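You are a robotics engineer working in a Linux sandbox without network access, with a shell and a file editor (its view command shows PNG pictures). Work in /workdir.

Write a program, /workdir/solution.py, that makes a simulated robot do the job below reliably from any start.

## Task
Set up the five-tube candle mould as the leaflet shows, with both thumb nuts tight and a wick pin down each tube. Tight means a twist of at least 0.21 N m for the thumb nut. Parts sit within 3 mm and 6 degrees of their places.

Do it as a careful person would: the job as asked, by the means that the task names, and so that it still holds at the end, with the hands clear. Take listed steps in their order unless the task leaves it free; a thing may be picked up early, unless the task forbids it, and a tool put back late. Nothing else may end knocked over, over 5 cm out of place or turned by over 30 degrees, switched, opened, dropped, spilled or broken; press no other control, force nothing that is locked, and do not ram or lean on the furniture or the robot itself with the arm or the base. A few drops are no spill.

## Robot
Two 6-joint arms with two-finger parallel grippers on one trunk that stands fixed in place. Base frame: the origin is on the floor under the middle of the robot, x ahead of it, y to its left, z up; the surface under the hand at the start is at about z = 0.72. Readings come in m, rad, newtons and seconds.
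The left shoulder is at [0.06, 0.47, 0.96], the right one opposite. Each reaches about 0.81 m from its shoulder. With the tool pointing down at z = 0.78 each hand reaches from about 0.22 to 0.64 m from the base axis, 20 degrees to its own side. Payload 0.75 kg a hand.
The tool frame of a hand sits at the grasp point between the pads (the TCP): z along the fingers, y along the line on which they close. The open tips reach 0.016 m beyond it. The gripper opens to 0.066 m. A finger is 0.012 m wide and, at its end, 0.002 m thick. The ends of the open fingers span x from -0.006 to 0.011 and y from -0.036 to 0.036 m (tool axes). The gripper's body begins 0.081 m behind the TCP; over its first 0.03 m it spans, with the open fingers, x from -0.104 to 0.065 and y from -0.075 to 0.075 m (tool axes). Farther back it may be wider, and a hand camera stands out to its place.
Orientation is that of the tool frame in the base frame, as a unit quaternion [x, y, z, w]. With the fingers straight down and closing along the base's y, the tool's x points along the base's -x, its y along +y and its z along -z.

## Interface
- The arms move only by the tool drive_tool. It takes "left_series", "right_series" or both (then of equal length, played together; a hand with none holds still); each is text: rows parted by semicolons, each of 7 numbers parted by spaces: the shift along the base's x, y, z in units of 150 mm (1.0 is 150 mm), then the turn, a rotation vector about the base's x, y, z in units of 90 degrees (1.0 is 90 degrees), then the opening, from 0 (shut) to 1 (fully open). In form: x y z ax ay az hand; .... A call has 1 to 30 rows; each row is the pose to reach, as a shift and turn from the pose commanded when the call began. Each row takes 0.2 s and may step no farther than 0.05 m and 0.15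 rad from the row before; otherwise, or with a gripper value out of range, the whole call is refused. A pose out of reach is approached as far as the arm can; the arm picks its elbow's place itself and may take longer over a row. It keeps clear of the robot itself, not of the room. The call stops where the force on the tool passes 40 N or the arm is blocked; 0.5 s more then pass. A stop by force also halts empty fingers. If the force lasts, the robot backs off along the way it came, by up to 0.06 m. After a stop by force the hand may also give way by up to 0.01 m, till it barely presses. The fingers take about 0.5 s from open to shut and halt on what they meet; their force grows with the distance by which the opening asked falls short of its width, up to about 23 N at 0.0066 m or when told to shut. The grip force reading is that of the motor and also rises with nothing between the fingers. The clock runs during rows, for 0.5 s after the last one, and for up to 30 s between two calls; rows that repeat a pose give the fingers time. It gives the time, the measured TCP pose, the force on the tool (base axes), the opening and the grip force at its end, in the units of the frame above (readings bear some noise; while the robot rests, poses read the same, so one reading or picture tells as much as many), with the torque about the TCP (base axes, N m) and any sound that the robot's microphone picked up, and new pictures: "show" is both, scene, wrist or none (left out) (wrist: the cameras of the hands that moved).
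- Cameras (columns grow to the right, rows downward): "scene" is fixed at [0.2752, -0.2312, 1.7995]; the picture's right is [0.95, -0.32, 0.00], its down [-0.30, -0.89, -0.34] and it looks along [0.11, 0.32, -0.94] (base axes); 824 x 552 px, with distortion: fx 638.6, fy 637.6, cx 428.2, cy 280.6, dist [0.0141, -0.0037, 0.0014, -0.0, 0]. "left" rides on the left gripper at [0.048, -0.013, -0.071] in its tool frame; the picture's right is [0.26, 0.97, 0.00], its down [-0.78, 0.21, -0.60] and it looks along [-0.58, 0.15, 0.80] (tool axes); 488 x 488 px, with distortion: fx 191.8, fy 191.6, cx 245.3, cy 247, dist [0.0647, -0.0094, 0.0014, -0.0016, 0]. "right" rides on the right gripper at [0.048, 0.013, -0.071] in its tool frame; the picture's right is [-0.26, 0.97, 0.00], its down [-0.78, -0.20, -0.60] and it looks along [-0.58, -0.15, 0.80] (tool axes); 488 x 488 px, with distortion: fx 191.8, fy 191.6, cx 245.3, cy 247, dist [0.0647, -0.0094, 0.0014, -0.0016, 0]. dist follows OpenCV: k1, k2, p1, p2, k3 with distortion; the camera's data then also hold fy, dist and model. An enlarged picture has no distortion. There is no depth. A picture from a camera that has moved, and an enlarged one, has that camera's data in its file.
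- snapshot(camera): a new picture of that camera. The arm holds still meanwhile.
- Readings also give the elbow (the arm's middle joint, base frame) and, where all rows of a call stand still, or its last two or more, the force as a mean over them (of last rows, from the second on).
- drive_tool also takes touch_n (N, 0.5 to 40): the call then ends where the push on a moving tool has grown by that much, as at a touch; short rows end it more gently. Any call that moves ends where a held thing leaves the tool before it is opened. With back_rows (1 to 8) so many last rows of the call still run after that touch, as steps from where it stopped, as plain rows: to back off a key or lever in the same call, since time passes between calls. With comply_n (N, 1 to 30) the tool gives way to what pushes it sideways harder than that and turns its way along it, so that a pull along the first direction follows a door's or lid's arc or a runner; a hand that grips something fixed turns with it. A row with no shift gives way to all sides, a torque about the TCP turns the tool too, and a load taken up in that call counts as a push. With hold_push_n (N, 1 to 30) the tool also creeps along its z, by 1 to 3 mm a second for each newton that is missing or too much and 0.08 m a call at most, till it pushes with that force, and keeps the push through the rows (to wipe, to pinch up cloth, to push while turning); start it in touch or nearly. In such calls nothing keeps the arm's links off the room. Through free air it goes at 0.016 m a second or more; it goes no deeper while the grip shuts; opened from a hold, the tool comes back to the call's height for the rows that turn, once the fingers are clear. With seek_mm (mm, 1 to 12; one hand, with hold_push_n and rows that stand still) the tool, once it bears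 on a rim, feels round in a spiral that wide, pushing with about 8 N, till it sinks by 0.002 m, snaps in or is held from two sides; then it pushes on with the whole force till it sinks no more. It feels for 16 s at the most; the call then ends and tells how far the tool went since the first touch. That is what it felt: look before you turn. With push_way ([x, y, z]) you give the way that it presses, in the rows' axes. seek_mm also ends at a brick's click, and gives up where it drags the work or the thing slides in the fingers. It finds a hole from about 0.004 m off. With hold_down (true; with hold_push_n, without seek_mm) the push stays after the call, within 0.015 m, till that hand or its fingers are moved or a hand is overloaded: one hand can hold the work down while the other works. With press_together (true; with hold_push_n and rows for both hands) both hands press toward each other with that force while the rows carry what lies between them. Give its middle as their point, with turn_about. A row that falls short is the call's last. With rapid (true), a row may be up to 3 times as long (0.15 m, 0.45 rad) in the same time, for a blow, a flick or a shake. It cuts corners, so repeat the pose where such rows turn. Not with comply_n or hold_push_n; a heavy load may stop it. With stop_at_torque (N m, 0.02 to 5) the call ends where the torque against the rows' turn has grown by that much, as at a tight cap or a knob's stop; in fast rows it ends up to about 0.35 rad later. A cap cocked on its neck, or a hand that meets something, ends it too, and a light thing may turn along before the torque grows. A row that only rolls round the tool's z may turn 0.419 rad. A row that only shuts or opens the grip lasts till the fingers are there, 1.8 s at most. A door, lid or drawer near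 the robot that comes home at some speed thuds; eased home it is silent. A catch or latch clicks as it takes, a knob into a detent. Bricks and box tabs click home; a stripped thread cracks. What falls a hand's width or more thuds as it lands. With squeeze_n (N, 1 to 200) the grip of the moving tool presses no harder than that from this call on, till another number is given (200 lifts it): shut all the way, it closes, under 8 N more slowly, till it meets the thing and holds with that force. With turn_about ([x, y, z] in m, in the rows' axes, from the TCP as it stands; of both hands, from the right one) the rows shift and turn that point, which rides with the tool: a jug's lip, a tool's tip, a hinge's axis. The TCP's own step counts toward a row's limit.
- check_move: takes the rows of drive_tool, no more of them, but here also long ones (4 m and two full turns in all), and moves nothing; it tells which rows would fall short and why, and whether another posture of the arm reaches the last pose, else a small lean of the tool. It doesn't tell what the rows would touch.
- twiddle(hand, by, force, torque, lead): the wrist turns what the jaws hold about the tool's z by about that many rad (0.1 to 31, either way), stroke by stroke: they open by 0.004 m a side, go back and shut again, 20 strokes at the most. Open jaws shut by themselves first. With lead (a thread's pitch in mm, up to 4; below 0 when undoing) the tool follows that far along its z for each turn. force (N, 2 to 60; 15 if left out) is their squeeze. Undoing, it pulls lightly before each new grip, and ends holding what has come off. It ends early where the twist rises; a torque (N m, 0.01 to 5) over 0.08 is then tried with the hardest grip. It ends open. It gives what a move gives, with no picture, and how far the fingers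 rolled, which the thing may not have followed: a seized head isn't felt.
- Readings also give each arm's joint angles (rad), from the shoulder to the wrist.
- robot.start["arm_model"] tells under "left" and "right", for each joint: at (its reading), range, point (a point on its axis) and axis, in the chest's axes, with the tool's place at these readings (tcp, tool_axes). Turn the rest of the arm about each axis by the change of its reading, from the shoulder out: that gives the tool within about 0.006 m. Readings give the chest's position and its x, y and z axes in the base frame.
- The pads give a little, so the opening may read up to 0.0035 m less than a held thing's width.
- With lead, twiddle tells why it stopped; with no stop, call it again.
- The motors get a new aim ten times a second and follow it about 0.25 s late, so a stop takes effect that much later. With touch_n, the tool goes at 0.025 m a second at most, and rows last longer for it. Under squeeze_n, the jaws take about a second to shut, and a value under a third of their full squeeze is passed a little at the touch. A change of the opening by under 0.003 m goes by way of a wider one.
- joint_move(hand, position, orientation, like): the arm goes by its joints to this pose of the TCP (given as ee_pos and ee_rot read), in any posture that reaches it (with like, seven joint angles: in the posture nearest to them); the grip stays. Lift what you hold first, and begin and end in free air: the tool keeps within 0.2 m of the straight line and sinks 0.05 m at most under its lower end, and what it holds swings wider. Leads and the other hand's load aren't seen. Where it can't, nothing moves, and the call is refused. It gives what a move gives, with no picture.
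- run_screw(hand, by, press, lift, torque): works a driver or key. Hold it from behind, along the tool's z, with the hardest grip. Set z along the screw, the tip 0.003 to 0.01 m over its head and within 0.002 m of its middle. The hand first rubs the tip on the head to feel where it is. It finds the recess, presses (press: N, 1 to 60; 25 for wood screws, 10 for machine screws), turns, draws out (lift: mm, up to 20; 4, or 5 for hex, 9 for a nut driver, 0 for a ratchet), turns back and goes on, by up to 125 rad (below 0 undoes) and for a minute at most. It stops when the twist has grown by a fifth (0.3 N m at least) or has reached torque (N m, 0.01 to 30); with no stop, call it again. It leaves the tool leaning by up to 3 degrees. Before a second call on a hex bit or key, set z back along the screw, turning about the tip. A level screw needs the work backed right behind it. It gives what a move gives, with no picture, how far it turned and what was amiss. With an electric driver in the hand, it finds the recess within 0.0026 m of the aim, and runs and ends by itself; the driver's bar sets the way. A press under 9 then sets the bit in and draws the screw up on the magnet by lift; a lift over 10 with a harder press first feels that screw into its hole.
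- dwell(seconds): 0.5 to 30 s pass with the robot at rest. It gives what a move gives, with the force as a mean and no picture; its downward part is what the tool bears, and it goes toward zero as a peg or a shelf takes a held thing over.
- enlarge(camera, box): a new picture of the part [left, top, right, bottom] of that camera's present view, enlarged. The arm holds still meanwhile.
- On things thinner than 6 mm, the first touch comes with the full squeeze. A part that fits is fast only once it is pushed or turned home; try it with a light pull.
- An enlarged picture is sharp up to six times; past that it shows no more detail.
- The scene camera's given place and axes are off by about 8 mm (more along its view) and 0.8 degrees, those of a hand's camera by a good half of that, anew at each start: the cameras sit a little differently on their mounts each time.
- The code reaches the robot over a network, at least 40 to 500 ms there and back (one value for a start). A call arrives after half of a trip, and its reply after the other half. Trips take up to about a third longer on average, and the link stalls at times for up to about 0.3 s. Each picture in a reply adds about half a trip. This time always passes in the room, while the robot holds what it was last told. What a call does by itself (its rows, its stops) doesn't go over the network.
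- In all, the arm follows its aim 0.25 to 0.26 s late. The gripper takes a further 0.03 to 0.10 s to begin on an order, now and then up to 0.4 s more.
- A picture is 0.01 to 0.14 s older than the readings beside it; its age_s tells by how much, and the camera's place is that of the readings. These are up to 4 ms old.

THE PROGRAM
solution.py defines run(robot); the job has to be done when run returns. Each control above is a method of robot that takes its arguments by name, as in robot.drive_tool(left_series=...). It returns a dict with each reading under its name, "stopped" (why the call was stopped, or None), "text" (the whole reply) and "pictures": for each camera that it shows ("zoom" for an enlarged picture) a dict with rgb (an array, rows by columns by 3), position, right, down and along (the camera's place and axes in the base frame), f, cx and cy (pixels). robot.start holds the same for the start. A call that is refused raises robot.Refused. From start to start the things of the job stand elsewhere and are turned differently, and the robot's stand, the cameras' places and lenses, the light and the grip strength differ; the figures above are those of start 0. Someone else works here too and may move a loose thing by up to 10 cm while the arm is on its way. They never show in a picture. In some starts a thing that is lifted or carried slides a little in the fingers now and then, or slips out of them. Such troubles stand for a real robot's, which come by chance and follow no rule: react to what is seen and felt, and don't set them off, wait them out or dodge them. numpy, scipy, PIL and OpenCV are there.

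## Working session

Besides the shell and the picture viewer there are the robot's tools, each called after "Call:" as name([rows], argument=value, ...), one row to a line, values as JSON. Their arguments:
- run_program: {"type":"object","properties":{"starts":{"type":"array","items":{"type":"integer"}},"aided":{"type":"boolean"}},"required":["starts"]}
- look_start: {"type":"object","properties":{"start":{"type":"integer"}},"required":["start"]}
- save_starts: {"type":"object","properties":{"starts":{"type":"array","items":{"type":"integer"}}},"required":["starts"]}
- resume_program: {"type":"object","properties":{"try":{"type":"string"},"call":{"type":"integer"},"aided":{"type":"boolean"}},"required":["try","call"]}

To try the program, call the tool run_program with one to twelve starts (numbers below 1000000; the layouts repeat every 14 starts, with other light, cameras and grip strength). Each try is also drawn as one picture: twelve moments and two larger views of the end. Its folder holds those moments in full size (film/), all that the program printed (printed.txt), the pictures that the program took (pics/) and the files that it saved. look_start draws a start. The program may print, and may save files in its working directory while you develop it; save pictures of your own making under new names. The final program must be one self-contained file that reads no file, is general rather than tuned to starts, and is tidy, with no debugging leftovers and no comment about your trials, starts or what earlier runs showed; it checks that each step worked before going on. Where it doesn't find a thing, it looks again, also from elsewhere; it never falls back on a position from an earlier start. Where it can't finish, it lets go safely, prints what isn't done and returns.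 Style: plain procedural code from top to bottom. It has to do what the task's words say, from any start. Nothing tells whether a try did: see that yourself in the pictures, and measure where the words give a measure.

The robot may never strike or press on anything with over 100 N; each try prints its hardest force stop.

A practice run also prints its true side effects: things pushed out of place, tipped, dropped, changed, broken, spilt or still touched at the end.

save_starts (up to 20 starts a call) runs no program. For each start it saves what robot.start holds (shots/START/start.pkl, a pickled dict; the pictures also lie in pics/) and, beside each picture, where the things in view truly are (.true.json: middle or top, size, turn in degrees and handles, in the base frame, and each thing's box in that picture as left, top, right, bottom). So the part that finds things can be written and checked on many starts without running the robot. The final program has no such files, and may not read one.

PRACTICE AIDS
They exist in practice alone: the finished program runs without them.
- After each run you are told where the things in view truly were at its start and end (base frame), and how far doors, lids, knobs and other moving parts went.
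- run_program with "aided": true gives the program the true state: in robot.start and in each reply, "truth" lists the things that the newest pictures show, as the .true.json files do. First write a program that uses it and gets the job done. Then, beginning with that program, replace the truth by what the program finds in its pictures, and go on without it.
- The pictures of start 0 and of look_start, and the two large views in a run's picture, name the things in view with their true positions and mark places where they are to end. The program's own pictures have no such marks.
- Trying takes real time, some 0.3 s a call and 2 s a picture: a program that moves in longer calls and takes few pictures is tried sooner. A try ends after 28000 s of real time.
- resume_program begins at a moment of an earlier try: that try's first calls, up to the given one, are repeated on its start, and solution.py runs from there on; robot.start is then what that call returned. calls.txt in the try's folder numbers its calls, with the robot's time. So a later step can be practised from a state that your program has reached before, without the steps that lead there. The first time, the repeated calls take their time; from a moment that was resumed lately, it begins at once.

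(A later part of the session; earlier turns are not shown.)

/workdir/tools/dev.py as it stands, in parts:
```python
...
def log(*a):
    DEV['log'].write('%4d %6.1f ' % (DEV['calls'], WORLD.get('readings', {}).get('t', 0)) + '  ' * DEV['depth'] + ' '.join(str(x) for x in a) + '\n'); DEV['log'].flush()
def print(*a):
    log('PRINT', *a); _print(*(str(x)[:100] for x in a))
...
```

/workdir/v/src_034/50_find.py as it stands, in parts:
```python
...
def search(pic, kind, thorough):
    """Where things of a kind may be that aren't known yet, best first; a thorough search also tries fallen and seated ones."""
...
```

```bash
cd /workdir; cat exp/e13.py; cat tools/dev.py; cat src/90_run.py
```

```text
def nut_yaw(slot):
    p = slot_pose('nut', slot)[:3, 3]
    for cam in (DEV.get('h', 'right'), 'scene'):
        look_at(cam, p + 8 * UP, 8)
        for u in WORLD['readings'].get('truth') or ():
            if 'nut' in u['name'] and norm(np.array(u['centre'][:2]) * 1000 - p[:2]) < 40:
                return u['yaw'], u['centre'][2], round(yaw_of(base_pose()) / DEG)
    log('NOTRUTH', [u['name'] for u in WORLD['readings'].get('truth') or ()])
_swing = swing
def swing(hand, grasp, angle, rise, pace, **o):
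    r = _swing(hand, grasp, angle, rise, pace, **o)
    if 'slot' in DEV:
        if o: DEV['last'] = 'ang %.1f ask %.2f Mz %.2f %s' % (angle, o['stop_at_torque'], WORLD['readings'][hand + '_moment'][2], ('T' if 'torque' in r else 'L') if r else '-')
        elif DEV['last']: log('STROKE', DEV['last'], nut_yaw(DEV['slot'])); DEV['last'] = None
    return r
def probe(slot):
    hand, grasp, start, end = plan_strokes(slot); mid = (start + end) / 2
    log('FINAL', nut_yaw(slot))
    def get(a):
        go(hand, shift(z=14) @ slot_pose('nut', slot) @ turn('z', a) @ grasp, 8); sight_mould(hand, slot_pose('nut', slot))
        line_up(hand, slot_pose('nut', slot) @ turn('z', a) @ grasp, [PAD], 0, 0.7); grip(hand, 0, squeeze_n=200)
    def off():
        grip(hand, 41.5); go(hand, shift(z=14) @ tool_pose(hand))
    for i in range(2):
        get(mid - 0.45); _swing(hand, grasp, 0.9, 0, 0.06); off(); log('UNDONE', nut_yaw(slot))
    for i in range(4):
        get(mid + 0.3)
        for j in range(5):
            take_bearings(hand); q = joints(hand); s = np.sign(yaw_of(forward(hand, q + [0, 0, 0, 0, 0, .01]) @ inv(forward(hand, q))))
            drive(hand, np.array([q - [0, 0, 0, 0, 0, s * k] for k in (0.04, 0.08, 0.12)]))
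            M = np.array(WORLD['readings'][hand + '_moment']); z = tool_pose(hand)[:3, 2]
            log('PROBE', i, 'Mroll %.2f g %.1f' % (-M @ z, finger_gap(hand)), nut_yaw(slot))
        off()
def main(robot):
    t0 = time.time(); set_up(robot); calibrate(); survey()
    for kind in ('trough', 'bar', 'nut'):
        for i in range(6):
            if time.time() - t0 > 1900: return
            try:
                for h in HANDS:
                    if ARM[h]['held']: put_down(h)
                if kind != 'nut':
                    if open_slots(kind): fit_one(kind)
                    continue
                slot = DEV.setdefault('slot', max(POSTS, key=lambda s: lean_of(plan_strokes(s)[1] @ DOWN)))
                globals()['open_slots'], keep = (lambda k, f=open_slots: [s for s in f(k) if k != 'nut' or s == slot]), open_slots
                try:
                    best = min(loose('nut'), key=lambda t: -9 * on_mould('nut', t['pose']) + t['pose'][0, 3] / 1000)
                    for t in loose('nut'):
                        if t is not best: t['kind'] = 'seal'
                    fit_one('nut')
                finally: globals()['open_slots'] = keep
                if slot not in open_slots('nut'):
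                    del DEV['slot']; return probe(slot)
            except Trouble as e:
                print('Setback', e)
                if kind == 'nut' and 'slot' not in DEV: return
                survey()
        if open_slots(kind): return


# ================================================================ DEV ONLY
import time, pickle, traceback, os
np.set_printoptions(precision=2, suppress=True, linewidth=220)
cv2.setNumThreads(1)
DEV = dict(n=0, calls=0, log=None, last=None, depth=0)
_print = print
def log(*a):
    DEV['log'].write('%4d %6.1f ' % (DEV['calls'], WORLD.get('readings', {}).get('t', 0)) + '  ' * DEV['depth'] + ' '.join(str(x) for x in a) + '\n'); DEV['log'].flush()
def print(*a):
    log('PRINT', *a); _print(*(str(x)[:100] for x in a))
def v6(T): return to_vector(T) * [1, 1, 1, 57.3, 57.3, 57.3]
def brief(x):
    if isinstance(x, dict) and 'kind' in x: return '%s@%s' % (x['kind'], x['pose'][:3, 3].round(0))
    if isinstance(x, np.ndarray) and x.shape == (4, 4): return '%s/%.0f' % (x[:3, 3].round(1), min(lean_of(x), np.pi - lean_of(x)) / DEG)
    if isinstance(x, dict): return '{%s}' % ' '.join('%s=%s' % (k, brief(v)) for k, v in x.items() if k in ('cost', 'hand', 'spot', 'score'))
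    if isinstance(x, float): return '%.2f' % x
    if isinstance(x, (list, tuple, np.ndarray)) and len(x) > 6: return '[%d]' % len(x)
    if isinstance(x, (list, tuple)): return '(%s)' % ' '.join(map(brief, x))
    return str(x)
def traced(name):
    f = globals().get(name)
    if f is None: return
    def g(*a, **k):
        log('>' + name, *map(brief, a)); DEV['depth'] += 1
        try: r = f(*a, **k)
        finally: DEV['depth'] -= 1
        if r is not None: log('<' + name, brief(r))
        return r
    globals()[name] = g
_call = call
def call(control, **k):
    r = _call(control, **k); DEV['calls'] += 1
    if control == 'snapshot' and r.get('truth'): DEV['truth'] = r['truth']
    if control in ('drive_tool', 'twiddle', 'dwell'):
        h = k.get('hand') or ('left' if 'left_series' in k else 'right' if 'right_series' in k else DEV.get('h', 'left')); DEV['h'] = h
        A, T = aimed_pose(h), tool_pose(h)
        snd = [l for l in r['text'].replace('. ', '\n').split('\n') if any(w in l.lower() for w in ('sound', 'click', 'thud', 'crack', 'heard'))]
        log('  .', control[:2], h[0], T[:3, 3].round(1), 'e', (T - A)[:3, 3].round(1), v6(T @ inv(A))[3:].round(1), 'F', np.array(r[h + '_contact_force']).round(0), 'Mz', r[h + '_moment'][2], 'g %.1f' % finger_gap(h), 'f %.0f' % r[h + '_finger_force'], r['stopped'] or '', *snd)
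    return r
_fit = fit
def fit(pics, form, prior, cov, others=(), draws=24):
    r = _fit(pics, form, prior, cov, others, draws); pic = pics[0]
    if pic['rgb'].shape[1] < 900 and r['count'] > 11:
        DEV['n'] += 1; z = 1.5
        im = cv2.resize(pic['rgb'][..., ::-1], None, fx=z, fy=z, interpolation=cv2.INTER_CUBIC)
        for u in project(pic, apply(r['pose'], visible_edges(pic, form, r['pose'], others)[:, :3])):
            cv2.circle(im, tuple(int(v) for v in np.round(((u + .5) * z - .5) * 16)), 12, (0, 255, 255), -1, cv2.LINE_AA, 4)
        cv2.putText(im, '%d %.2f' % (DEV['n'], r['score']), (4, 26), 0, .9, (255, 0, 255), 2)
        cv2.imwrite('f%03d.jpg' % DEV['n'], im, [1, 85])
        pickle.dump(dict(pic={k: v for k, v in pic.items() if k != 'smooth'}, form=form, prior=prior, cov=cov, others=list(others), draws=draws, result=r), DEV['fits'])
        log('  fit f%03d score %.2f n %d d' % (DEV['n'], r['score'], r['count']), v6(inv(prior) @ r['pose']).round(1))
    return r
for _n in 'calibrate survey take set_in set_down sight_seat line_up lower let_go sight_held sight_mould plan_halt screw_down lay_ready park check_seat push_home plan_strokes put_down look_closer drag_out make_room in_the_way find_mould stand_up plan_pass locate take_over pass_over lower_on_posts lower_pin straighten'.split(): traced(_n)
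_fit_one = fit_one
def fit_one(*a):
    pickle.dump(dict(ARM=ARM, THINGS=THINGS, WORLD={k: v for k, v in WORLD.items() if k not in ('robot', 'readings', 'overview')}), open('state%04d.pkl' % DEV['calls'], 'wb'))
    log('STEP', *a)
    return _fit_one(*a)
_take_stock = take_stock
def take_stock(pic, *a):
    before = {id(t) for t in THINGS}; keep = list(THINGS); _take_stock(pic, *a)
    log('STOCK gone', *[brief(t) for t in keep if id(t) not in map(id, THINGS)], 'new', *[brief(t) + '/%.0f' % (lean_of(t['pose']) / DEG) for t in THINGS if id(t) not in before and len(before) > 1], 'missing', missing())
    if pic['rgb'].shape[1] > 900:
        cv2.imwrite('o%04d.jpg' % DEV['calls'], pic['rgb'][..., ::-1], [1, 92])
        pickle.dump(({k: v for k, v in pic.items() if k != 'smooth'}, keep, WORLD['table']), open('o%04d.pkl' % DEV['calls'], 'wb'))
        log('SET', *['%s%.2f/%d' % (t['kind'][:2], f['score'], f['count']) for t in THINGS if t['slot'] is not None for f in [_fit([pic], SHAPES[t['kind']], t['pose'], spread(1, 1, .5, .3, .3, 8 if t['kind'] == 'nut' else .3), besides(t), 6)]])
_run = run
def run(robot):
    DEV.update(log=open('log.txt', 'w'), fits=open('fits.pkl', 'wb'), n=0, calls=0, depth=0); t0 = time.time()
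    try: globals().get('main', _run)(robot)
    except Exception: log(traceback.format_exc()); _print(traceback.format_exc()[-400:])
    for h in HANDS: log('CAL', h, ARM[h]['offset'] / DEG, v6(ARM[h]['remount']))
    for t in THINGS: log('THING', t['kind'], t['slot'], v6(t['pose']).round(1), v6(t['seat']).round(1) if t['slot'] is not None else '')
    call('snapshot', camera='scene')
    for u in DEV.get('truth', ()): log('TRUE', u['name'], u.get('centre'), u.get('yaw'), u.get('tilt'))
    _print('real %.0f cpu %.0f sim %.0f' % (time.time() - t0, time.process_time(), WORLD['readings']['t'])); DEV['fits'].close()
def restore(robot, run, n):
    st = pickle.load(open('/workdir/runs/%s/state%04d.pkl' % (run, n), 'rb'))
    ARM.update(st['ARM']); THINGS[:] = st['THINGS']; WORLD.update(st['WORLD']); WORLD.update(robot=robot, readings=dict(robot.start))
    if 'lenses' not in st: st['lenses'] = {c: robot.snapshot(camera=c)['pictures'][c] for c in ('scene', 'left', 'right')}; DEV['calls'] += 3
    robot.start['pictures'] = st['lenses']
    for h in HANDS: take_bearings(h)
def load_fit(run, n):
    f = open('/workdir/runs/%s/fits.pkl' % run, 'rb')
    for i in range(n): d = pickle.load(f)
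    return d
# ---------------------------------------------------------------- the job

def has_entered(thing, slot):
    """Whether a part is on its way into its seat; of a long one, one end is enough."""
    kind, ends = thing["kind"], lead_ends(thing["kind"])
    off = inv(aim_for(kind, slot)) @ thing["pose"]
    return lean_of(off) < (30 if COUNT[kind] == 1 else 8) * DEG and any(
        norm(end[:2] - ends[:, :2], axis=1).min() < 4 and -12 < end[2] < PARTS[kind]["depth"] - 2 for end in apply(off, ends))


def leave_at_halt(thing, way):
    if way["slot"] is None:
        return set_down(way["hand"], way["spot"])
    next_slot = open_slots(thing["kind"])[-1]
    set_in(way["hand"], way["slot"])
    if way["slot"] != next_slot:
        thing["slot"] = None


def move_to_halt(thing, way):
    take(way["hand"], thing, way["take"])
    leave_at_halt(thing, way)


def stand_up(thing):
    """Set a fallen part upright again; the passing is planned anew once it is known how it lies in the fingers."""
    locate(thing)
    way = plan_pass(thing, fallen_grasps(thing))
    if way["cost"] == np.inf:
        forget(thing)
    else:
        take(way["giver"], thing, thing["pose"] @ way["given"])
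        way = plan_pass(thing, [(way["giver"], inv(thing["in_hand"]), 0)])
    if way["cost"] == np.inf:
        raise Trouble("the hands can't stand the fallen %s up" % thing["kind"])
    pass_over(thing, way)
    leave_at_halt(thing, way)


def make_room(thing):
    """Deal with a part that no hand can bring to its place."""
    look_closer(thing["pose"][:3, 3])
    blocking = in_the_way(thing)
    for other in blocking:
        if other["kind"] != "pin":
            halt = plan_halt(other, slot_pose(other["kind"], open_slots(other["kind"])[-1]))
            if halt["cost"] < np.inf:
                return move_to_halt(other, halt)
    if thing["kind"] == "nut" and plan("nut", thing["pose"], thing["pose"], besides(thing))["cost"] == np.inf:
        return drag_out(thing)
    raise Trouble("no hand can bring the %s to its place" % thing["kind"])


def fit_one(kind):
    """Bring one more part of this kind into the mould, or at least nearer to it."""
    things = sorted((t for t in loose(kind) if not t["rest"]), key=lambda t: -t["pose"][1, 3])
    things = [t for t in things if on_mould(kind, t["pose"])] or things
    if not things:
        raise Trouble("no %s is in sight" % kind)
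    slots = open_slots(kind)[::-1]
    for slot in slots:
        if kind not in ("seal", "pin") and has_entered(things[0], slot):
            return screw_down(things[0], slot) if kind == "nut" else push_home(things[0], slot)
    pairs = [(t, slots[0]) for t in things] if kind == "pin" else zip(things, slots)
    ways = [(plan(kind, t["pose"], slot_pose(kind, slot), besides(t)), t, slot) for t, slot in pairs]
    for way, thing, slot in sorted(ways, key=lambda w: w[0]["cost"]):
        if way["cost"] > (25 if kind == "pin" else 10):
            halt = plan_halt(thing, slot_pose(kind, slot))
            if halt["cost"] + 3 < way["cost"]:
                return move_to_halt(thing, halt)
        if way["cost"] < np.inf:
            take(way["hand"], thing, way["take"])
            return set_in(way["hand"], slot)
    make_room(things[0])


def lay_ready():
    """Move the trough, the bar and the nuts clear while the hands can still get at them past the mould."""
    later = [{"kind": "tube", "pose": slot_pose("tube", slot)} for slot in SOCKETS]
    for thing in loose("trough") + loose("bar") + loose("nut"):
        kind = thing["kind"]
        target = thing["pose"] if kind == "nut" else slot_pose(kind, 0)
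        cost = plan(kind, thing["pose"], target, besides(thing) + later)["cost"]
        if cost > (25 if kind == "nut" else 10):
            halt = plan_halt(thing, slot_pose(kind, open_slots(kind)[0]), later)
            if halt["cost"] < cost:
                move_to_halt(thing, halt)
        if kind != "nut":
            later.append({"kind": kind, "pose": target})


def parts_to_fit():
    return [kind for kind in PARTS for _ in range(COUNT[kind] - len(of_kind(kind)) + len(loose(kind)))]


def next_step():
    kind = parts_to_fit()[0]
    if not THINGS:
        calibrate()
    if WORLD.get("surveyed for") != kind:
        survey()
        WORLD["surveyed for"] = kind
    for hand in HANDS:
        held = ARM[hand]["held"]
        if held and held["kind"] == kind == "pin" and not held["rest"] and WORLD["setbacks"] % 2:
            for slot in open_slots(kind)[::-1]:
                if leave_pose(hand, slot_pose(kind, slot)) is not None:
                    return leave_at_halt(held, {"hand": hand, "slot": slot})
        if held:
            put_down(hand)
            if missing():
                survey()
    if parts_to_fit()[0] != kind:
        return
    if WORLD["setbacks"] % 3 != 2 or all(t["rest"] for t in loose(kind)):
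        for thing in loose():
            if thing["rest"] and (thing["kind"] != "pin" or kind == "pin"):
                stand_up(thing)
    if kind == "tube" and len(open_slots(kind)) == COUNT[kind]:
        lay_ready()
    if open_slots(kind):
        fit_one(kind)


def run(robot):
    set_up(robot)
    steps_in_vain, fewest = 0, len(parts_to_fit())
    while parts_to_fit() and steps_in_vain < 12 and not any(thing.get("jammed") for thing in loose()):
        try:
            next_step()
        except (Trouble, robot.Refused) as trouble:
            print("Setback:", trouble)
            WORLD["setbacks"] += 1
            WORLD["surveyed for"] = None
        steps_in_vain += 1
        if len(parts_to_fit()) < fewest:
            steps_in_vain, WORLD["setbacks"], fewest = 0, 0, len(parts_to_fit())
    for clear in (put_down, put_down, park):
        for hand in HANDS:
            try:
                if ARM[hand]["held"] or clear is park:
                    clear(hand)
            except (Trouble, robot.Refused) as trouble:
                print("Setback:", trouble)
    print("Not done; still to be fitted: " + ", ".join(parts_to_fit()) if parts_to_fit() else "The mould is set up.")
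```

```bash
cd /workdir; grep -n "STROKE" runs/035_start60/log.txt | cut -c1-100; awk '$1>=395 && $1<=462' runs/035_start60/log.txt | grep -v NOTRUTH | cut -c1-200
```

```text
290: 186  348.0     STROKE ang -2.4 ask 0.28 Mz 0.15 - None
305: 199  367.6     STROKE ang -2.4 ask 0.28 Mz 0.13 - None
321: 213  387.9     STROKE ang -2.4 ask 0.28 Mz 0.14 - None
339: 229  409.6     STROKE ang -2.4 ask 0.28 Mz 0.14 - None
354: 242  428.6     STROKE ang -2.4 ask 0.28 Mz 0.10 - None
369: 255  447.1     STROKE ang -2.4 ask 0.28 Mz 0.18 - None
384: 268  466.0     STROKE ang -2.4 ask 0.28 Mz 0.05 - None
402: 284  487.3     STROKE ang -2.4 ask 0.28 Mz 0.14 - None
418: 298  506.6     STROKE ang -2.4 ask 0.28 Mz 0.12 - None
433: 311  525.7     STROKE ang -2.4 ask 0.28 Mz 0.14 - None
448: 324  545.3     STROKE ang -2.4 ask 0.28 Mz 0.16 - None
464: 338  566.9     STROKE ang -2.4 ask 0.28 Mz 0.12 - None
479: 351  586.2     STROKE ang -2.4 ask 0.28 Mz 0.12 - None
498: 368  607.8     STROKE ang -2.4 ask 0.28 Mz 0.11 - None
514: 382  628.3     STROKE ang -2.4 ask 0.28 Mz 0.11 - None
529: 395  648.1     STROKE ang -2.4 ask 0.28 Mz 0.20 - None
543: 407  664.6     STROKE ang -1.9 ask 0.28 Mz -0.07 L None
557: 419  680.6     STROKE ang -0.9 ask 0.28 Mz -0.05 T None
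575: 435  700.0     STROKE ang -0.9 ask 0.28 Mz 0.13 - None
591: 449  718.2     STROKE ang -0.9 ask 0.22 Mz 0.11 - None
605: 461  733.2     STROKE ang -0.9 ask 0.22 Mz 0.07 - None
 395  648.1     STROKE ang -2.4 ask 0.28 Mz 0.20 - None
 396  649.2       . dr r [402.8  -3.3 890.6] e [ 0.2  0.3 -0.7] [-0.4  0.5  0. ] F [10. 12. -1.] Mz -0.04 g 41.3 f 0 
 396  649.2     >sight_mould right [401.6  -1.  855.7]/0
 397  649.2         fit f113 score 0.56 n 362 d [ 0.   0.4 -0.1 -0.1  0.   0. ]
 398  649.2       fit f114 score 0.54 n 105 d [ 0.1 -0.2 -0.1 -0.4  0.3 -6.9]
 398  649.2     >line_up right [402.   -3.8 877. ]/16 ([ 3.  0. 10.]) 0 0.70
 399  650.5         . dr r [403.   -4.4 888.3] e [ 0.9 -0.7  1.3] [ 0.4 -0.4 -0.2] F [13. 14. -0.] Mz -0.03 g 41.3 f 0 
 400  652.1         . dr r [402.4  -3.7 876.4] e [ 0.2  0.3 -1.8] [-0.1  0.   0.3] F [2. 3. 3.] Mz -0.01 g 41.3 f 0 
 401  653.3       . dr r [402.8  -3.5 876.4] e [ 0.6  0.5 -1.8] [0.  0.1 0.2] F [-6. -7.  0.] Mz -0.02 g 25.7 f 21 
 402  654.1       . dr r [402.9  -3.5 876.4] e [0.1 0.  1.5] [ 0.   0.1 -0. ] F [-1. -2.  2.] Mz -0.02 g 25.7 f 21 
 403  660.2       . dr r [403.8 -10.4 875.8] e [ 4.6 -9.5 -0.2] [-0.4 -0.  55.9] F [-3. -3.  0.] Mz -0.07 g 0.0 f 12 stopped in row 16 (right hand): the held thing left the tool; the commanded pose is
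 404  661.9       . dr r [404.7 -11.9 875.1] e [ 0.9 -1.4 -0.7] [-0.   0.1  0. ] F [2. 2. 0.] Mz 0.07 g 41.3 f 1 
 405  664.6       . dr r [409.7 -12.6 893.9] e [ 2.5 -0.5  4.8] [ 0.7  0.1 -0.3] F [-11. -10.  -2.] Mz -0.09 g 41.3 f 0 
 407  664.6     STROKE ang -1.9 ask 0.28 Mz -0.07 L None
 408  666.3       . dr r [404.2  -4.8 891.1] e [ 2.2 -1.   0.3] [ 0.2  0.2 -0.4] F [-4. -4.  0.] Mz 0.04 g 41.3 f 0 
 408  666.3     >sight_mould right [401.1  -1.2 855.6]/0
 409  666.3         fit f115 score 0.59 n 335 d [-0.2 -1.3 -0.1 -0.1  0.   0.6]
 410  666.3       fit f116 score 0.57 n 106 d [ 0.1 -0.2  0.4 -0.3  0.4  4. ]
 410  666.3     >line_up right [404.2  -2.7 877. ]/16 ([ 3.  0. 10.]) 0 0.70
 411  667.6         . dr r [403.3  -3.4 886.7] e [-0.9 -0.7 -0.3] [-0.3 -0.1  0. ] F [-10. -12.  -0.] Mz -0.08 g 41.3 f 0 
 412  669.5         . dr r [404.2  -2.  876. ] e [ 0.2  0.8 -2.1] [-0.  -0.1  0.1] F [3. 4. 2.] Mz -0.05 g 41.3 f 0 
 413  670.7       . dr r [404.4  -2.3 874.1] e [ 0.4  0.5 -4. ] [-0.  -0.2  0.1] F [-2. -3.  0.] Mz -0.05 g 27.1 f 22 
 414  671.4       . dr r [404.4  -2.3 874.1] e [ 0.1 -0.   1.5] [ 0. -0. -0.] F [-1. -2.  1.] Mz -0.07 g 27.1 f 21 
 415  677.2       . dr r [402.4  -6.  873.7] e [ 0.3 -3.9 -0.2] [-0.7  0.3 13. ] F [-2. -2. -0.] Mz -0.05 g 26.0 f 21 stopped in row 14 (right hand): the torque grew by the amount asked; the commanded
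 416  678.4       . dr r [402.1  -6.2 873.7] e [-0.3 -0.2 -0. ] [-0.1  0.1  0. ] F [-4. -7. -1.] Mz -0.03 g 42.0 f 0 
 417  680.6       . dr r [404.4  -7.4 877.9] e [ 0.6 -1.4 -9.8] [-0.6 -0.1 -0.1] F [-11. -10.  -1.] Mz -0.05 g 42.0 f 0 
 419  680.6     STROKE ang -0.9 ask 0.28 Mz -0.05 T None
 420  682.3       . dr r [404.8  -2.5 891.5] e [0.6 0.3 0.5] [-0.1  0.2  0.5] F [-1.  0. -4.] Mz -0.08 g 42.0 f 0 
 420  682.3     >sight_mould right [403.2  -0.1 855.6]/0
 421  682.3         fit f117 score 0.55 n 372 d [ 0.1 -0.2 -0.  -0.   0.  -0. ]
 422  682.3       fit f118 score 0.57 n 106 d [ 0.1 -0.2 -0.  -0.3  0.3  3.8]
 422  682.3     >line_up right [404.1  -2.5 876.8]/16 ([ 3.  0. 10.]) 0 0.70
 423  683.6         . dr r [405.4  -3.5 887.8] e [ 1.3 -0.9  1. ] [ 0.1 -0.3 -0.1] F [13. 13. -1.] Mz 0.07 g 42.0 f 0 
 424  685.2         . dr r [404.4  -1.  879.5] e [0.1 1.7 1.1] [ 0.1 -0.1 -0.2] F [ 1. -1.  3.] Mz -0.05 g 42.0 f 0 
 425  686.0         . dr r [403.3  -1.7 877.8] e [-0.9  0.6 -0.7] [0.  0.2 0.1] F [-1. -2.  2.] Mz -0.1 g 42.0 f 0 
 426  686.8         . dr r [402.9  -3.1 876.3] e [-1.1 -0.7 -1.2] [-0.2  0.4  0.1] F [-4. -4.  1.] Mz -0.07 g 42.0 f 0 
 427  687.6         . dr r [404.8  -3.4 875.9] e [ 0.8 -0.8 -0.5] [-0.2 -0.3  0.1] F [-0. -1.  3.] Mz 0.09 g 42.0 f 0 
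 428  688.4         . dr r [403.8  -2.2 874.6] e [-0.5  0.4 -1.5] [ 0.2  0.1 -0.1] F [-2. -2.  0.] Mz -0.06 g 42.0 f 0 
 429  689.8       . dr r [404.   -2.5 874.7] e [-0.2  0.1 -1.4] [ 0.1  0.  -0.1] F [-3. -5.  1.] Mz -0.09 g 27.2 f 21 
 430  690.6       . dr r [404.7  -2.4 874.4] e [0.7 0.1 1.2] [ 0.1 -0.1 -0.1] F [1. 0. 2.] Mz -0.02 g 27.2 f 21 
 431  696.4       . dr r [404.5  -6.5 874.6] e [ 2.1 -4.3  0.4] [-0.7  0.1 -0.3] F [ 7.  7. -1.] Mz 0.13 g 21.2 f 21 
 432  697.6       . dr r [402.9  -3.5 875.5] e [ 0.6 -1.3  1.2] [-0.2 -0.1 -0.1] F [ 6.  7. -2.] Mz 0.03 g 41.5 f 0 
 433  700.0       . dr r [404.1  -0.5 889.2] e [-1.1  3.2 -0.2] [ 0.1  0.3 -0.2] F [-5. -6.  1.] Mz -0.06 g 41.5 f 0 
 435  700.0     STROKE ang -0.9 ask 0.28 Mz 0.13 - None
 436  701.2       . dr r [404.2  -1.9 890.1] e [ 0.   0.6 -0.8] [-0.1 -0.   0.4] F [10. 14. -1.] Mz -0.04 g 41.5 f 0 
 436  701.2     >sight_mould right [403.2   0.  855.6]/0
 437  701.2         fit f119 score 0.56 n 363 d [-0.4 -0.1 -0.1 -0.1  0.   0. ]
 438  701.2       fit f120 score 0.57 n 106 d [ 0.2 -0.2  0.4 -0.4  0.4  3.2]
 438  701.2     >line_up right [404.3  -2.8 877. ]/16 ([ 3.  0. 10.]) 0 0.70
 439  702.5         . dr r [404.8  -3.3 887.9] e [ 0.5 -0.5  1. ] [ 0.3 -0.1 -0. ] F [11. 14. -1.] Mz 0.1 g 41.5 f 0 
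 440  704.3         . dr r [403.9  -4.3 877.4] e [-0.5 -1.3 -0.3] [-0.1  0.2 -0.5] F [-3. -2.  3.] Mz -0.04 g 41.5 f 0 
 441  705.1         . dr r [403.5  -4.5 874.2] e [-0.8 -1.3 -3.5] [-0.6  0.3  0.2] F [-6. -7. -0.] Mz -0.06 g 41.5 f 0 
 442  705.9         . dr r [405.   -2.6 877.8] e [0.8 0.6 0.8] [ 0.1 -0.1  0.1] F [ 0.  1. -4.] Mz 0.04 g 41.5 f 0 
 443  707.1       . dr r [405.2  -2.2 878.8] e [1.  1.  1.9] [ 0.3 -0.2  0.1] F [ 6.  6. -0.] Mz 0.09 g 27.2 f 21 
 444  707.9       . dr r [405.4  -2.1 878.9] e [0.1 0.  1.6] [ 0.1 -0.   0. ] F [-4. -3.  2.] Mz -0.15 g 27.2 f 21 
 445  714.5       . dr r [406.9  -5.7 880.4] e [ 3.9 -3.8  1.6] [-0.1 -0.1 -0.1] F [7. 6. 1.] Mz 0.11 g 20.8 f 21 
 446  715.6       . dr r [403.7  -2.  880.4] e [ 0.8 -0.1  1.7] [ 0.3 -0.3 -0.1] F [ 7. 10. -0.] Mz 0.07 g 42.0 f 0 
 447  718.2       . dr r [404.4  -2.4 893. ] e [-1.7  0.1 -1.4] [-0.3 -0.4 -0.1] F [-10. -11.  -1.] Mz -0.08 g 42.0 f 0 
 449  718.2     STROKE ang -0.9 ask 0.22 Mz 0.11 - None
 450  719.3       . dr r [404.3  -2.6 890.7] e [ 0.1  0.2 -0.3] [0.  0.1 0.3] F [-10. -11.  -1.] Mz 0.08 g 42.0 f 0 
 450  719.3     >sight_mould right [403.3  -0.2 855.5]/0
 451  719.3         fit f121 score 0.56 n 363 d [ 0.2 -0.2 -0.2 -0.   0.   0.1]
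 452  719.3       fit f122 score 0.55 n 106 d [ 0.2 -0.3  0.1 -0.3  0.3  2.9]
 452  719.3     >line_up right [404.4  -2.5 876.7]/16 ([ 3.  0. 10.]) 0 0.70
 453  720.7         . dr r [405.7  -2.1 887.8] e [1.3 0.4 1.1] [ 0.3  0.  -0.1] F [1. 1. 2.] Mz 0.07 g 42.0 f 0 
 454  722.3         . dr r [404.7  -3.2 876.1] e [ 0.  -0.7 -2. ] [-0.4  0.2  0.1] F [2. 2. 3.] Mz -0.05 g 42.0 f 0 
 455  723.5       . dr r [405.8  -2.8 875.4] e [ 1.1 -0.3 -2.7] [-0.2 -0.1  0. ] F [3. 4. 5.] Mz 0.1 g 26.9 f 21 
 456  724.3       . dr r [405.8  -2.8 875.4] e [-0.   0.   1.5] [ 0.   0.1 -0. ] F [-1. -1.  5.] Mz 0.05 g 26.9 f 21 
 457  729.7       . dr r [407.6  -9.2 875.4] e [ 4.2 -6.6  0.2] [-0.1  0.2 -0.5] F [7. 6. 0.] Mz 0.07 g 0.0 f 16 
 458  730.9       . dr r [401.4  -4.6 875.7] e [-2.  -2.   0.5] [-0.   0.2  0. ] F [ 3.  3. -3.] Mz -0.02 g 41.4 f 0 
 459  733.2       . dr r [403.1  -3.6 889.3] e [-0.9  1.2 -0.4] [ 0.1 -0.1  0.2] F [-11. -11.  -1.] Mz -0.11 g 41.4 f 0 
 461  733.2     STROKE ang -0.9 ask 0.22 Mz 0.07 - None
 462  734.4       . dr r [403.8  -2.4 890.3] e [-0.6  0.1 -0.4] [0.2 0.4 0.3] F [-10. -12.  -1.] Mz 0.04 g 41.4 f 0 
 462  734.4     >sight_mould right [403.4   0.1 855.3]/0
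```

```bash
cd /workdir; cat > tools/strokes2.py <<'E'
import sys,re,glob,numpy as np
for d in sorted(sum((glob.glob('/workdir/runs/%s*'%r) for r in sys.argv[1:]),[])):
    on=False;S=[];prev=None;pp=None;head=''
    def flush():
        if not S: return
        k=next((i for i,s in enumerate(S) if s[1] or s[0]>0.33 or s[2]<22),len(S))
        print(d[-11:].replace('start',''),head,'f%d n%d |'%(S[0][5],k),'  '.join('%s%.0f/g%.0f/e%.0f/r%.0f'%(s[1],100*s[0],s[2],s[3],s[4]) for s in S[k:k+9]))
    for l in open(d+'/log.txt'):
        l=re.sub(' +',' ',l).replace('[ ','[')
        if '<plan_strokes' in l: flush();S=[];on=True;w=l.replace(')','').split();head='%s %s %.1f'%(l.split('(')[1][0],w[-3].split('/')[1],float(w[-2])-float(w[-1]))
        if 'STEP' in l or 'FINAL' in l: flush();S=[];on=False
        m=re.search(r'\. dr . \[(.*?)\] e \[(.*?)\] \[(.*?)\] F \[(.*?)\] Mz (\S+) g (\S+) f (\S+)(.*)',l)
        if m and on:
            if prev and float(prev.group(7))>10 and float(m.group(7))<5:
                t=prev.group(8); e=np.array(prev.group(2).split(),float)
                S.append((float(prev.group(5)),'T' if 'torque' in t else 'L' if 'held' in t else '?' if 'stopped' in t else '',float(prev.group(6)),np.hypot(*e[:2]),float(prev.group(3).split()[2]),float(prev.group(7))))
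            prev=m
    flush()
E
python3 tools/strokes2.py 028 034 035
```

```text
28_100 l 0 4.9 f33 n7 | 48/g25/e3/r1  T-16/g25/e1/r47  T-43/g26/e4/r25
28_100 l 0 4.9 f33 n7 | 41/g25/e2/r1  T-21/g25/e0/r93  T-18/g25/e2/r33  T-15/g25/e1/r33
28_101 r 0 4.9 f24 n8 | T-21/g25/e5/r-136  T-14/g24/e9/r10  T-32/g24/e9/r10
28_101 l 0 4.9 f24 n10 | T-21/g25/e2/r19  T-28/g24/e9/r7  T-43/g24/e9/r8
28_103 r 0 4.9 f33 n8 | T-19/g25/e0/r73  T-51/g26/e3/r36  T-54/g26/e4/r33
28_103 l 0 4.9 f33 n7 | 49/g25/e1/r1  T-18/g25/e1/r37  T-19/g25/e1/r36
28_104 l 0 4.9 f26 n7 | 44/g26/e2/r2  T-16/g25/e1/r100  T-12/g25/e1/r43  T-11/g25/e1/r42
28_104 r 0 4.9 f26 n8 | T-16/g25/e1/r68  T-52/g26/e4/r32  T-24/g24/e9/r10
28_105 r 0 4.9 f33 n7 | T-19/g25/e2/r5  T-12/g25/e1/r45  T-19/g25/e0/r46
28_105 l 0 4.9 f33 n9 | T-28/g25/e1/r24  T-60/g26/e5/r23  T-26/g25/e0/r47
28_107 r 0 4.9 f28 n7 | T-7/g26/e2/r12  T-24/g26/e4/r28  T-10/g25/e0/r46
28_107 l 0 4.9 f28 n9 | T-13/g25/e2/r21  T-47/g26/e4/r33  T-32/g25/e4/r32
28_108 r 0 4.9 f24 n8 | T-30/g25/e0/r83  T-10/g25/e6/r10  T3/g26/e5/r1
28_108 l 0 4.9 f24 n9 | T-17/g25/e1/r34  T7/g26/e5/r1  T-12/g26/e1/r14
28_109 r 0 4.9 f23 n7 | 37/g25/e2/r1  T-29/g24/e6/r-111  T-6/g25/e6/r19  T-23/g25/e6/r13
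28_109 l 0 4.9 f23 n10 | 36/g26/e2/r1  T-52/g24/e9/r53  T-10/g25/e1/r38  T-7/g25/e1/r38
028_88 r 16 2.4 f26 n16 | T-12/g25/e3/r70  45/g26/e1/r0  T-3/g27/e5/r35
028_88 l 0 4.9 f26 n9 | T-18/g25/e1/r21  T-19/g24/e9/r4  T-18/g24/e8/r7
028_98 l 0 4.9 f34 n8 | T-23/g25/e0/r68  T-38/g24/e9/r3  T-16/g25/e1/r46
028_98 r 32 1.6 f33 n23 | 36/g25/e1/r0  L-9/g0/e9/r16  T7/g26/e2/r21  26/g27/e1/r0  53/g26/e1/r1
028_99 r 0 4.9 f23 n8 | T-21/g25/e1/r92  T-22/g25/e4/r14  T-20/g25/e5/r10
028_99 l 0 4.9 f24 n8 | T-16/g26/e5/r55  T-20/g24/e9/r14  T-37/g24/e9/r13
34_106 r 0 4.9 f33 n7 | T-14/g25/e1/r2  T-20/g25/e0/r46  T-31/g25/e1/r47
34_106 l 0 4.9 f33 n9 | T-25/g25/e2/r43  T-17/g25/e1/r26  T-25/g25/e1/r25
34_110 r 0 4.9 f20 n7 | 39/g25/e1/r1  T-35/g25/e1/r-96  27/g25/e8/r-0  T-18/g25/e0/r34  T-30/g25/e6/r15
34_110 l 0 4.9 f20 n8 | T-33/g25/e2/r-120  T-28/g24/e8/r10  T-21/g24/e10/r7
34_111 l 0 4.9 f33 n9 | T-13/g25/e1/r45  T-22/g25/e5/r17  T-22/g25/e1/r31
34_111 r 16 2.4 f33 n16 | 0/g0/e8/r1  T-36/g25/e3/r73  44/g26/e2/r1  7/g26/e0/r-0  46/g26/e2/r1
34_112 l 0 4.9 f33 n11 | T-24/g25/e0/r58  T-31/g25/e0/r46  T-17/g25/e0/r44
34_112 r 32 1.6 f33 n24 | 42/g24/e4/r0  T0/g26/e8/r75  T-17/g25/e4/r46  T-4/g25/e4/r45
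34_113 r 0 4.9 f33 n7 | 36/g25/e0/r1  T-24/g25/e1/r96  T-3/g25/e1/r34  T-13/g25/e0/r34
34_113 l 0 4.9 f33 n7 | 52/g25/e3/r1  T-14/g25/e0/r44  T-18/g25/e0/r45
34_114 l 0 4.9 f21 n7 | 54/g25/e0/r1  T-26/g26/e0/r43  T-13/g26/e5/r22
34_114 l 0 4.9 f20 n7 | 39/g25/e1/r1  T-22/g22/e10/r-133  32/g25/e7/r0  T-16/g25/e1/r33  T-12/g25/e1/r34
34_115 r 0 4.9 f33 n7 | T-32/g25/e2/r30  T-27/g25/e2/r26  T-19/g25/e1/r24
34_115 l 4 4.9 f33 n9 | T-22/g25/e2/r29  T-32/g24/e8/r10  T-18/g25/e1/r50
34_116 r 16 2.4 f21 n17 | L-10/g0/e5/r27  33/g27/e1/r0  35/g27/e2/r1  28/g27/e2/r1  34/g27/e3/r0  32/g27/e2/r0  29/g27/e2/r0  L-14/g0/e11/r19  36/g27/e1/r1
34_116 l 16 2.4 f16 n0 | L-8/g0/e15/r2
34_116 l 20 2.3 f16 n0 | L-4/g0/e12/r1  T-19/g25/e3/r29  9/g27/e1/r0  T1/g26/e3/r18
34_116 l 0 4.9 f21 n8 | T-18/g23/e9/r39  T-36/g24/e7/r18  T-28/g24/e8/r15
34_117 r 0 4.9 f26 n7 | 34/g25/e2/r1  T-8/g25/e2/r87  T-12/g25/e5/r20  T-28/g25/e5/r12
34_117 l 0 4.9 f26 n9 | T-12/g25/e1/r40  T-13/g26/e1/r27  T-12/g26/e5/r9
34_118 l 0 4.9 f29 n9 | T-12/g25/e0/r54  T-23/g25/e5/r28  T-7/g25/e1/r39
34_118 r 0 4.9 f29 n7 | 41/g25/e3/r1  T-14/g25/e2/r-92  T-12/g25/e1/r41  T-26/g25/e5/r27
34_119 r 0 4.9 f26 n9 | T-22/g25/e1/r37  T-20/g25/e6/r10  41/g26/e4/r1  T-9/g26/e5/r1
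34_119 l 0 4.9 f26 n9 | T-35/g25/e0/r63  T-19/g25/e0/r43  T-15/g25/e1/r41
34_123 r 0 4.9 f30 n7 | 45/g25/e2/r1  T-16/g25/e1/r41  T-12/g25/e1/r41
34_123 l 0 4.9 f30 n9 | T-15/g25/e1/r46  T-18/g25/e1/r33  T-6/g25/e2/r30
35_111 r 16 2.4 f33 n16 | L-15/g0/e7/r3  51/g26/e4/r1  45/g26/e4/r1
35_116 r 16 2.4 f20 n16 | L-9/g0/e6/r23  L-7/g0/e11/r10  31/g27/e2/r0  L-2/g0/e17/r22  L-8/g0/e16/r23  L-7/g0/e17/r20  L-4/g0/e16/r22
035_60 r 16 2.4 f21 n16 | L-7/g0/e11/r56  T-5/g26/e4/r13  13/g21/e5/r-0  11/g21/e5/r-0  7/g0/e8/r-0
035_69 r 16 2.4 f20 n15 | 46/g25/e1/r1  32/g25/e1/r1  42/g24/e7/r1  T-25/g25/e2/r42
035_70 r 32 1.6 f33 n24 | L-5/g0/e13/r2  60/g26/e1/r1  T8/g26/e2/r1
035_98 r 32 1.6 f32 n24 | L-9/g0/e9/r2  56/g26/e2/r1  45/g26/e1/r1
```

```bash
cd /workdir; grep -n "def plan_strokes" -A48 src/70_plan.py; cat src/45_move.py
```

```text
112:def plan_strokes(slot):
113-    """The hand, its grasp, and the angles from and to which it can best turn a nut; a stretched arm is unsteady."""
114-    best = (-np.inf,)
115-    for hand in HANDS:
116-        for grasp, awkward in zip(*grasps("nut")):
117-            grasp = shift(z=0.5) @ grasp @ shift(x=PAD[0])
118-            tools = slot_pose("nut", slot) @ spins("nut") @ grasp
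119-            usable = pose_costs(hand, shift(z=4) @ tools, "nut", grasp, TAKE_ROOM, [t for t in THINGS if t["kind"] != "nut"]) < np.inf
120-            q = inverse(hand, tools)
121-            onward = usable & np.roll(usable, 1) & (np.abs(np.roll(q, 1, 0) - q).max(1) < 0.45)
122-            for start in np.flatnonzero(onward):
123-                steps = min(np.roll(onward[::-1], start + 1).argmin(), 28)
124-                merit = steps / (4 + awkward + 15 * max(0.95 - q[start, 2], 0))
125-                if merit > best[0]:
126-                    best = (merit, hand, grasp, start * 10 * DEG, (start - steps) * 10 * DEG)
127-    if len(best) == 1:
128-        raise Trouble("no hand can turn the nut")
129-    return best[1:]
130-
131-
132-def free_spots(thing, hands, n):
133-    """Poses on bare table, well clear of other things, that the given hands reach most easily."""
134-    kind, step = thing["kind"], 5.0
135-    view, points = top_view(WORLD["overview"], WORLD["table"], step)
136-    inside = (points[..., 0] > 205) & (points[..., 0] < 630) & (np.abs(points[..., 1] - 40) < 460)
137-    tint = np.diff(np.log(view + 4.0), axis=2)
138-    bare = inside & (norm(tint - np.median(tint[inside], 0), axis=2) < 0.2) & (view.max(2) > 15)
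139-    low, tall = bare.astype("u1"), np.ones(bare.shape, "u1")
140-    for other in besides(thing):
141-        corners = points_of(other["kind"], other["pose"])
142-        cells = cv2.convexHull(((corners - points[0, 0])[:, 1::-1] / step).round().astype("i4"))
143-        cv2.fillConvexPoly(tall if corners[:, 2].max() > WORLD["table"] + 60 else low, cells, 0)
144-    low, tall = (cv2.distanceTransform(mask, cv2.DIST_L2, 5) * step for mask in (low, tall))
145-    far = sum(np.maximum(np.abs(norm(points[..., :2] - ARM[hand]["shoulder"][:2], axis=2) - 410) - 110, 0) for hand in hands)
146-    spots = []
147-    for yaw in np.arange(0, 180, 15 if COUNT[kind] == 1 else 180) * DEG:
148-        footprint = np.zeros((61, 61), "u1")
149-        cells = (points_of(kind, turn("z", yaw))[:, 1::-1] / step + 30).round().astype("i4")
150-        cv2.fillConvexPoly(footprint, cv2.convexHull(cells), 1)
151-        to_low, to_tall = cv2.erode(low, footprint), cv2.erode(tall, footprint)
152-        merit = np.minimum(to_low, 45) + np.minimum(to_tall, 60) + np.minimum(tall, 115) - far / 2
153-        merit = np.where(np.minimum(to_low, to_tall) >= 20, merit - norm(points - thing["pose"][:3, 3], axis=2) / 50, -1e3)
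154-        for cell in map(tuple, np.argwhere((merit == maximum_filter(merit, 9)) & (merit > -1e3))):
155-            spots.append((merit[cell], shift(*points[cell]) @ turn("z", yaw)))
156-    return [pose for _, pose in sorted(spots, key=lambda spot: -spot[0])[:n]]
157-
158-
159-def open_slots(kind):
160-    taken = [t["slot"] for t in of_kind(kind)]
# ---------------------------------------------------------------- moving
# The joints sag under the arm's weight and stick within a band about their command. Each arm keeps
# "aim", the motor angles it should now have, and "slack", the side of that band each joint is on.

def droop(hand, q):
    """How far each joint's command must lead against gravity, and half the width of its friction band."""
    elbow, wrist, tool = links(hand, np.vstack([q, q + 1e-4 * np.eye(6)]))
    energy = 9.81e-3 * (0.9 * elbow[:, 2, 3] + 0.41 * wrist[:, 2, 3] + 0.75 * (tool @ [-20, 0, -110, 1])[:, 2])
    load = (energy[1:] - energy[0]) / 1e-4
    return (np.array([0, 2.5 * load[1] - 2, -10.5, 12 * load[3], 11 * load[4], 0]) / 1000,
            np.array([4, 2.5 + 1.25 * abs(load[1]), 5.2, 1.2, 0.8, 3]) / 1000)


def aimed_pose(hand):
    return forward(hand, ARM[hand]["aim"] + ARM[hand]["offset"])


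def take_bearings(hand):
    """Reckon the next move from where the arm is read to be."""
    ARM[hand]["aim"] = read_joints(hand)


def drive(hand, path, **options):
    """Run through a series of joint angles. Gives why the robot stopped short, or None."""
    arm = ARM[hand]
    commands = []
    for q in np.vstack([arm["aim"], path - arm["offset"]]):
        arm["slack"] = np.clip(arm["slack"] + (q - arm["aim"]) / 0.0005, -1, 1)
        arm["aim"] = q
        lead, band = droop(hand, q)
        commands.append(forward(hand, q + lead + arm["slack"] * band))
    for first in range(0, len(path), 30):
        origin, rows = commands[first], []
        for T in commands[first + 1:first + 31]:
            row = np.r_[(T - origin)[:3, 3] / 150, to_vector(T @ inv(origin))[3:] / (np.pi / 2), arm["gap"] / FULL_GAP]
            rows.append(" ".join("%.6f" % v for v in row))
        stopped = call("drive_tool", **{hand + "_series": "; ".join(rows)}, **options)["stopped"]
        if arm["held"] and finger_gap(hand) < EMPTY_GAP:
            thing, arm["held"] = arm["held"], None
            forget(thing)
            raise Trouble("the %s has left the fingers" % thing["kind"])
        if stopped:
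            take_bearings(hand)
            return stopped
    return None


def eased(rows):
    """Fractions of a way that would take so many rows at full pace, with a gentle start and end."""
    n = int(np.ceil(rows + 1e-6))
    steps = np.r_[0.4, np.ones(n - 1), 0.5, 0.15] if n > 1 else np.ones(1)
    return np.cumsum(steps) / steps.sum()


def slide(hand, goal, pace, **options):
    """Move the tool in a straight line, pace mm a row."""
    start = aimed_pose(hand)
    way = to_vector(inv(start) @ goal)
    poses = [start @ to_pose(way * s) for s in eased(max(norm(way[:3]) / pace, norm(way[3:]) / 0.08))]
    return drive(hand, inverse(hand, np.array(poses)), **options)


def go(hand, goal, pace=25):
    """A straight move through free air."""
    for near_enough in (9, 18):
        take_bearings(hand)
        stopped = slide(hand, goal, pace)
        if stopped:
            raise Trouble("the %s arm was stopped: %s" % (hand, stopped))
        if norm((goal - tool_pose(hand))[:3, 3]) < near_enough:
            return
    raise Trouble("the %s arm is held back" % hand)


def level_miss(tool, goal, points):
    return (apply(goal, points) - apply(tool, points))[:, :2]


def height_over(hand, goal, points):
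    return (apply(tool_pose(hand), points) - apply(goal, points))[:, 2].mean()


def wrist_turn(hand, q, points, wanted):
    """The turn of the wrist joints alone that moves points of the tool sideways as wanted."""
    J = np.array([level_miss(forward(hand, q), T, points).ravel() for T in forward(hand, q + 1e-4 * np.eye(6)[3:])]) / 1e-4
    return np.r_[0, 0, 0, np.linalg.solve(J @ J.T + np.diag([400, 400, 4000]), J @ np.ravel(wanted))]


def step_down(hand, goal, points, height, within):
    """Sink to a height over the goal while the wrist, whose joints stick least, keeps points of the tool in line."""
    take_bearings(hand)
    q = joints(hand)
    miss = level_miss(forward(hand, q), goal, points)
    if norm(miss, axis=1).max() > within:
        q += 0.85 * wrist_turn(hand, q, points, miss)
    tool = forward(hand, q)
    drop = (apply(tool, points) - apply(goal, points))[:, 2].mean() - height
    return slide(hand, shift(z=0 if -2.4 < drop < 0.7 else -drop) @ tool, 4)


def way_out(tool):
    """Upward within the plane between the fingers, for each tool pose."""
    way = UP - tool[..., 2:3, 1] * tool[..., :3, 1]
    return way / norm(way, axis=-1, keepdims=True)


def line_up(hand, goal, points, height, within, way=UP):
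    """Come down to a height over the goal, with points of the tool straight over their places."""
    for back in (10, 5):
        go(hand, shift(*UP * height + way * back) @ goal, 8)
        if norm(level_miss(tool_pose(hand), goal, points).mean(0)) < 1.8:
            break
    bent = 0.0
    for i in range(30):
        miss = norm(level_miss(tool_pose(hand), goal, points), axis=1).max()
        above = height_over(hand, goal, points) - height
        if miss < within * (1 + i / 10) and -2.5 < above < 1.2 + min(i / 3, 1) + i / 30:
            return
        step_down(hand, goal, points, height + np.clip(above, 0, min(miss, 2)) * (i < 4), 0.8 * within)
        bent = max(bent + (tool_pose(hand) - aimed_pose(hand))[2, 3] - 1, 0) * (above > 0)
        if bent > 9:
            break
    raise Trouble("the %s hand does not get to its place" % hand)


def wiggle(hand, points, radius):
    """Move points of the tool once round a small circle; the second of two lags, so that the part also swivels."""
    take_bearings(hand)
    q = joints(hand)
    path = []
    for i, size in enumerate(radius * np.r_[0.5, np.ones(9), 0.5, 0]):
        angles = i * np.pi / 4 + radius * (1 + np.arange(len(points)))
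        path.append(q + wrist_turn(hand, q, points, size * np.c_[np.cos(angles), np.sin(angles)]))
    return drive(hand, np.array(path))


def lower(hand, goal, points, floor=-8, guided=False):
    """Ease down to the goal, or to a floor over it, and wiggle where the part catches. Gives the height reached.

    The soft arm presses with about 1 N for each mm that it is bent. A guided part goes faster and is steered less.
    A small part that has landed well off its place is lined up again, as it would lever at what it stands on.
    """
    height, bent, radius, landings = height_over(hand, goal, points), 0.0, 1.5, 1
    while height > floor and (bent < 4 or height > 2.2 and radius < 5):
        if bent < 4:
            step = 12 if guided and height > 25 and bent < 1.5 else min(4, 6 - bent, height - floor + 1.5)
            stopped = step_down(hand, goal, points, height - step, 0.7 + guided if bent < 1.5 else np.inf)
        elif guided or len(points) > 1 or height < 4.5 or norm(level_miss(tool_pose(hand), goal, points)) < 0.9 + radius / 2:
            step, stopped = 0, wiggle(hand, points, radius)
            radius += 0.7
        elif landings < 4:
            line_up(hand, goal, points, height + 3.5, 0.6)
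            height, bent, radius, landings = height_over(hand, goal, points), 0.0, 1.5, landings + 1
            continue
        else:
            break
        sunk = height - height_over(hand, goal, points)
        height, bent = height - sunk, max(bent + step - sunk, 0)
        if sunk > 2.5:
            bent, radius = min(bent, max(step - sunk, 0)), 1.5
        bent = max(bent, WORLD["readings"][hand + "_contact_force"][2] - 7)
        if stopped:
            break
    return height


def grip(hand, gap, **options):
    """Set the fingers' opening, and give the opening that they reach."""
    arm = ARM[hand]
    arm["gap"] = min(gap, FULL_GAP)
    drive(hand, np.tile(arm["aim"] + arm["offset"], (2, 1)), **options)
    return finger_gap(hand)


def lowest(poses, gap, load=()):
    """Height over the table of the lowest point of a hand and its load, for each tool pose."""
    points = np.vstack(hand_pieces(gap) + [np.reshape(load, (-1, 3))])
    return (poses[..., 2, :3] @ points.T).min(-1) + poses[..., 2, 3] - WORLD["table"]


def raised(poses, gap, load=()):
    """The tool poses, lifted as far as needed to pass over everything on the table."""
    return shift(z=np.maximum(CLEAR_HEIGHT - lowest(poses, gap, load), 0)) @ poses


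def load_points(hand):
    held = ARM[hand]["held"]
    return points_of(held["kind"], held["in_hand"]) if held else ()


def rise(hand):
    if ARM[hand]["gap"] == 0 and not ARM[hand]["held"]:
        grip(hand, max(finger_gap(hand), 12) + 10)
    now = tool_pose(hand)
    goal = raised(now, ARM[hand]["gap"], load_points(hand))
    if goal[2, 3] > now[2, 3] + 6:
        go(hand, goal)


def travel(hand, goal):
    """Rise clear, and swing to the goal or to the clear pose straight above it."""
    ARM[hand]["parked"] = False
    rise(hand)
    take_bearings(hand)
    gap, load = ARM[hand]["gap"], load_points(hand)
    start, end = joints(hand), inverse(hand, raised(goal, gap, load))
    path = inverse(hand, raised(forward(hand, np.linspace(start, end, 60)), gap, load))
    path = np.vstack([start, np.clip(path, JOINT_LOW + ARM[hand]["offset"], JOINT_HIGH + ARM[hand]["offset"])])
    poses = forward(hand, path)
    steps = np.array([to_vector(D) for D in inv(poses[:-1]) @ poses[1:]])
    rows = np.r_[0, np.cumsum(np.maximum(norm(steps[:, :3], axis=1) / 28, norm(steps[:, 3:], axis=1) / 0.1))]
    at = eased(rows[-1]) * rows[-1]
    stopped = drive(hand, np.array([np.interp(at, rows, angles) for angles in path.T]).T)
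    if stopped:
        raise Trouble("the %s arm was stopped: %s" % (hand, stopped))


def park(hand):
    """Fold the arm in, out of the scene camera's way; a loaded hand stays over the table."""
    if not ARM[hand]["parked"]:
        if ARM[hand]["held"]:
            travel(hand, shift(280, -400 * SIDE[hand], 950) @ DOWN)
        else:
            travel(hand, shift(60, -200 * SIDE[hand], 1000) @ turn("z", SIDE[hand] * np.pi / 2) @ DOWN)
        ARM[hand]["parked"] = True
```

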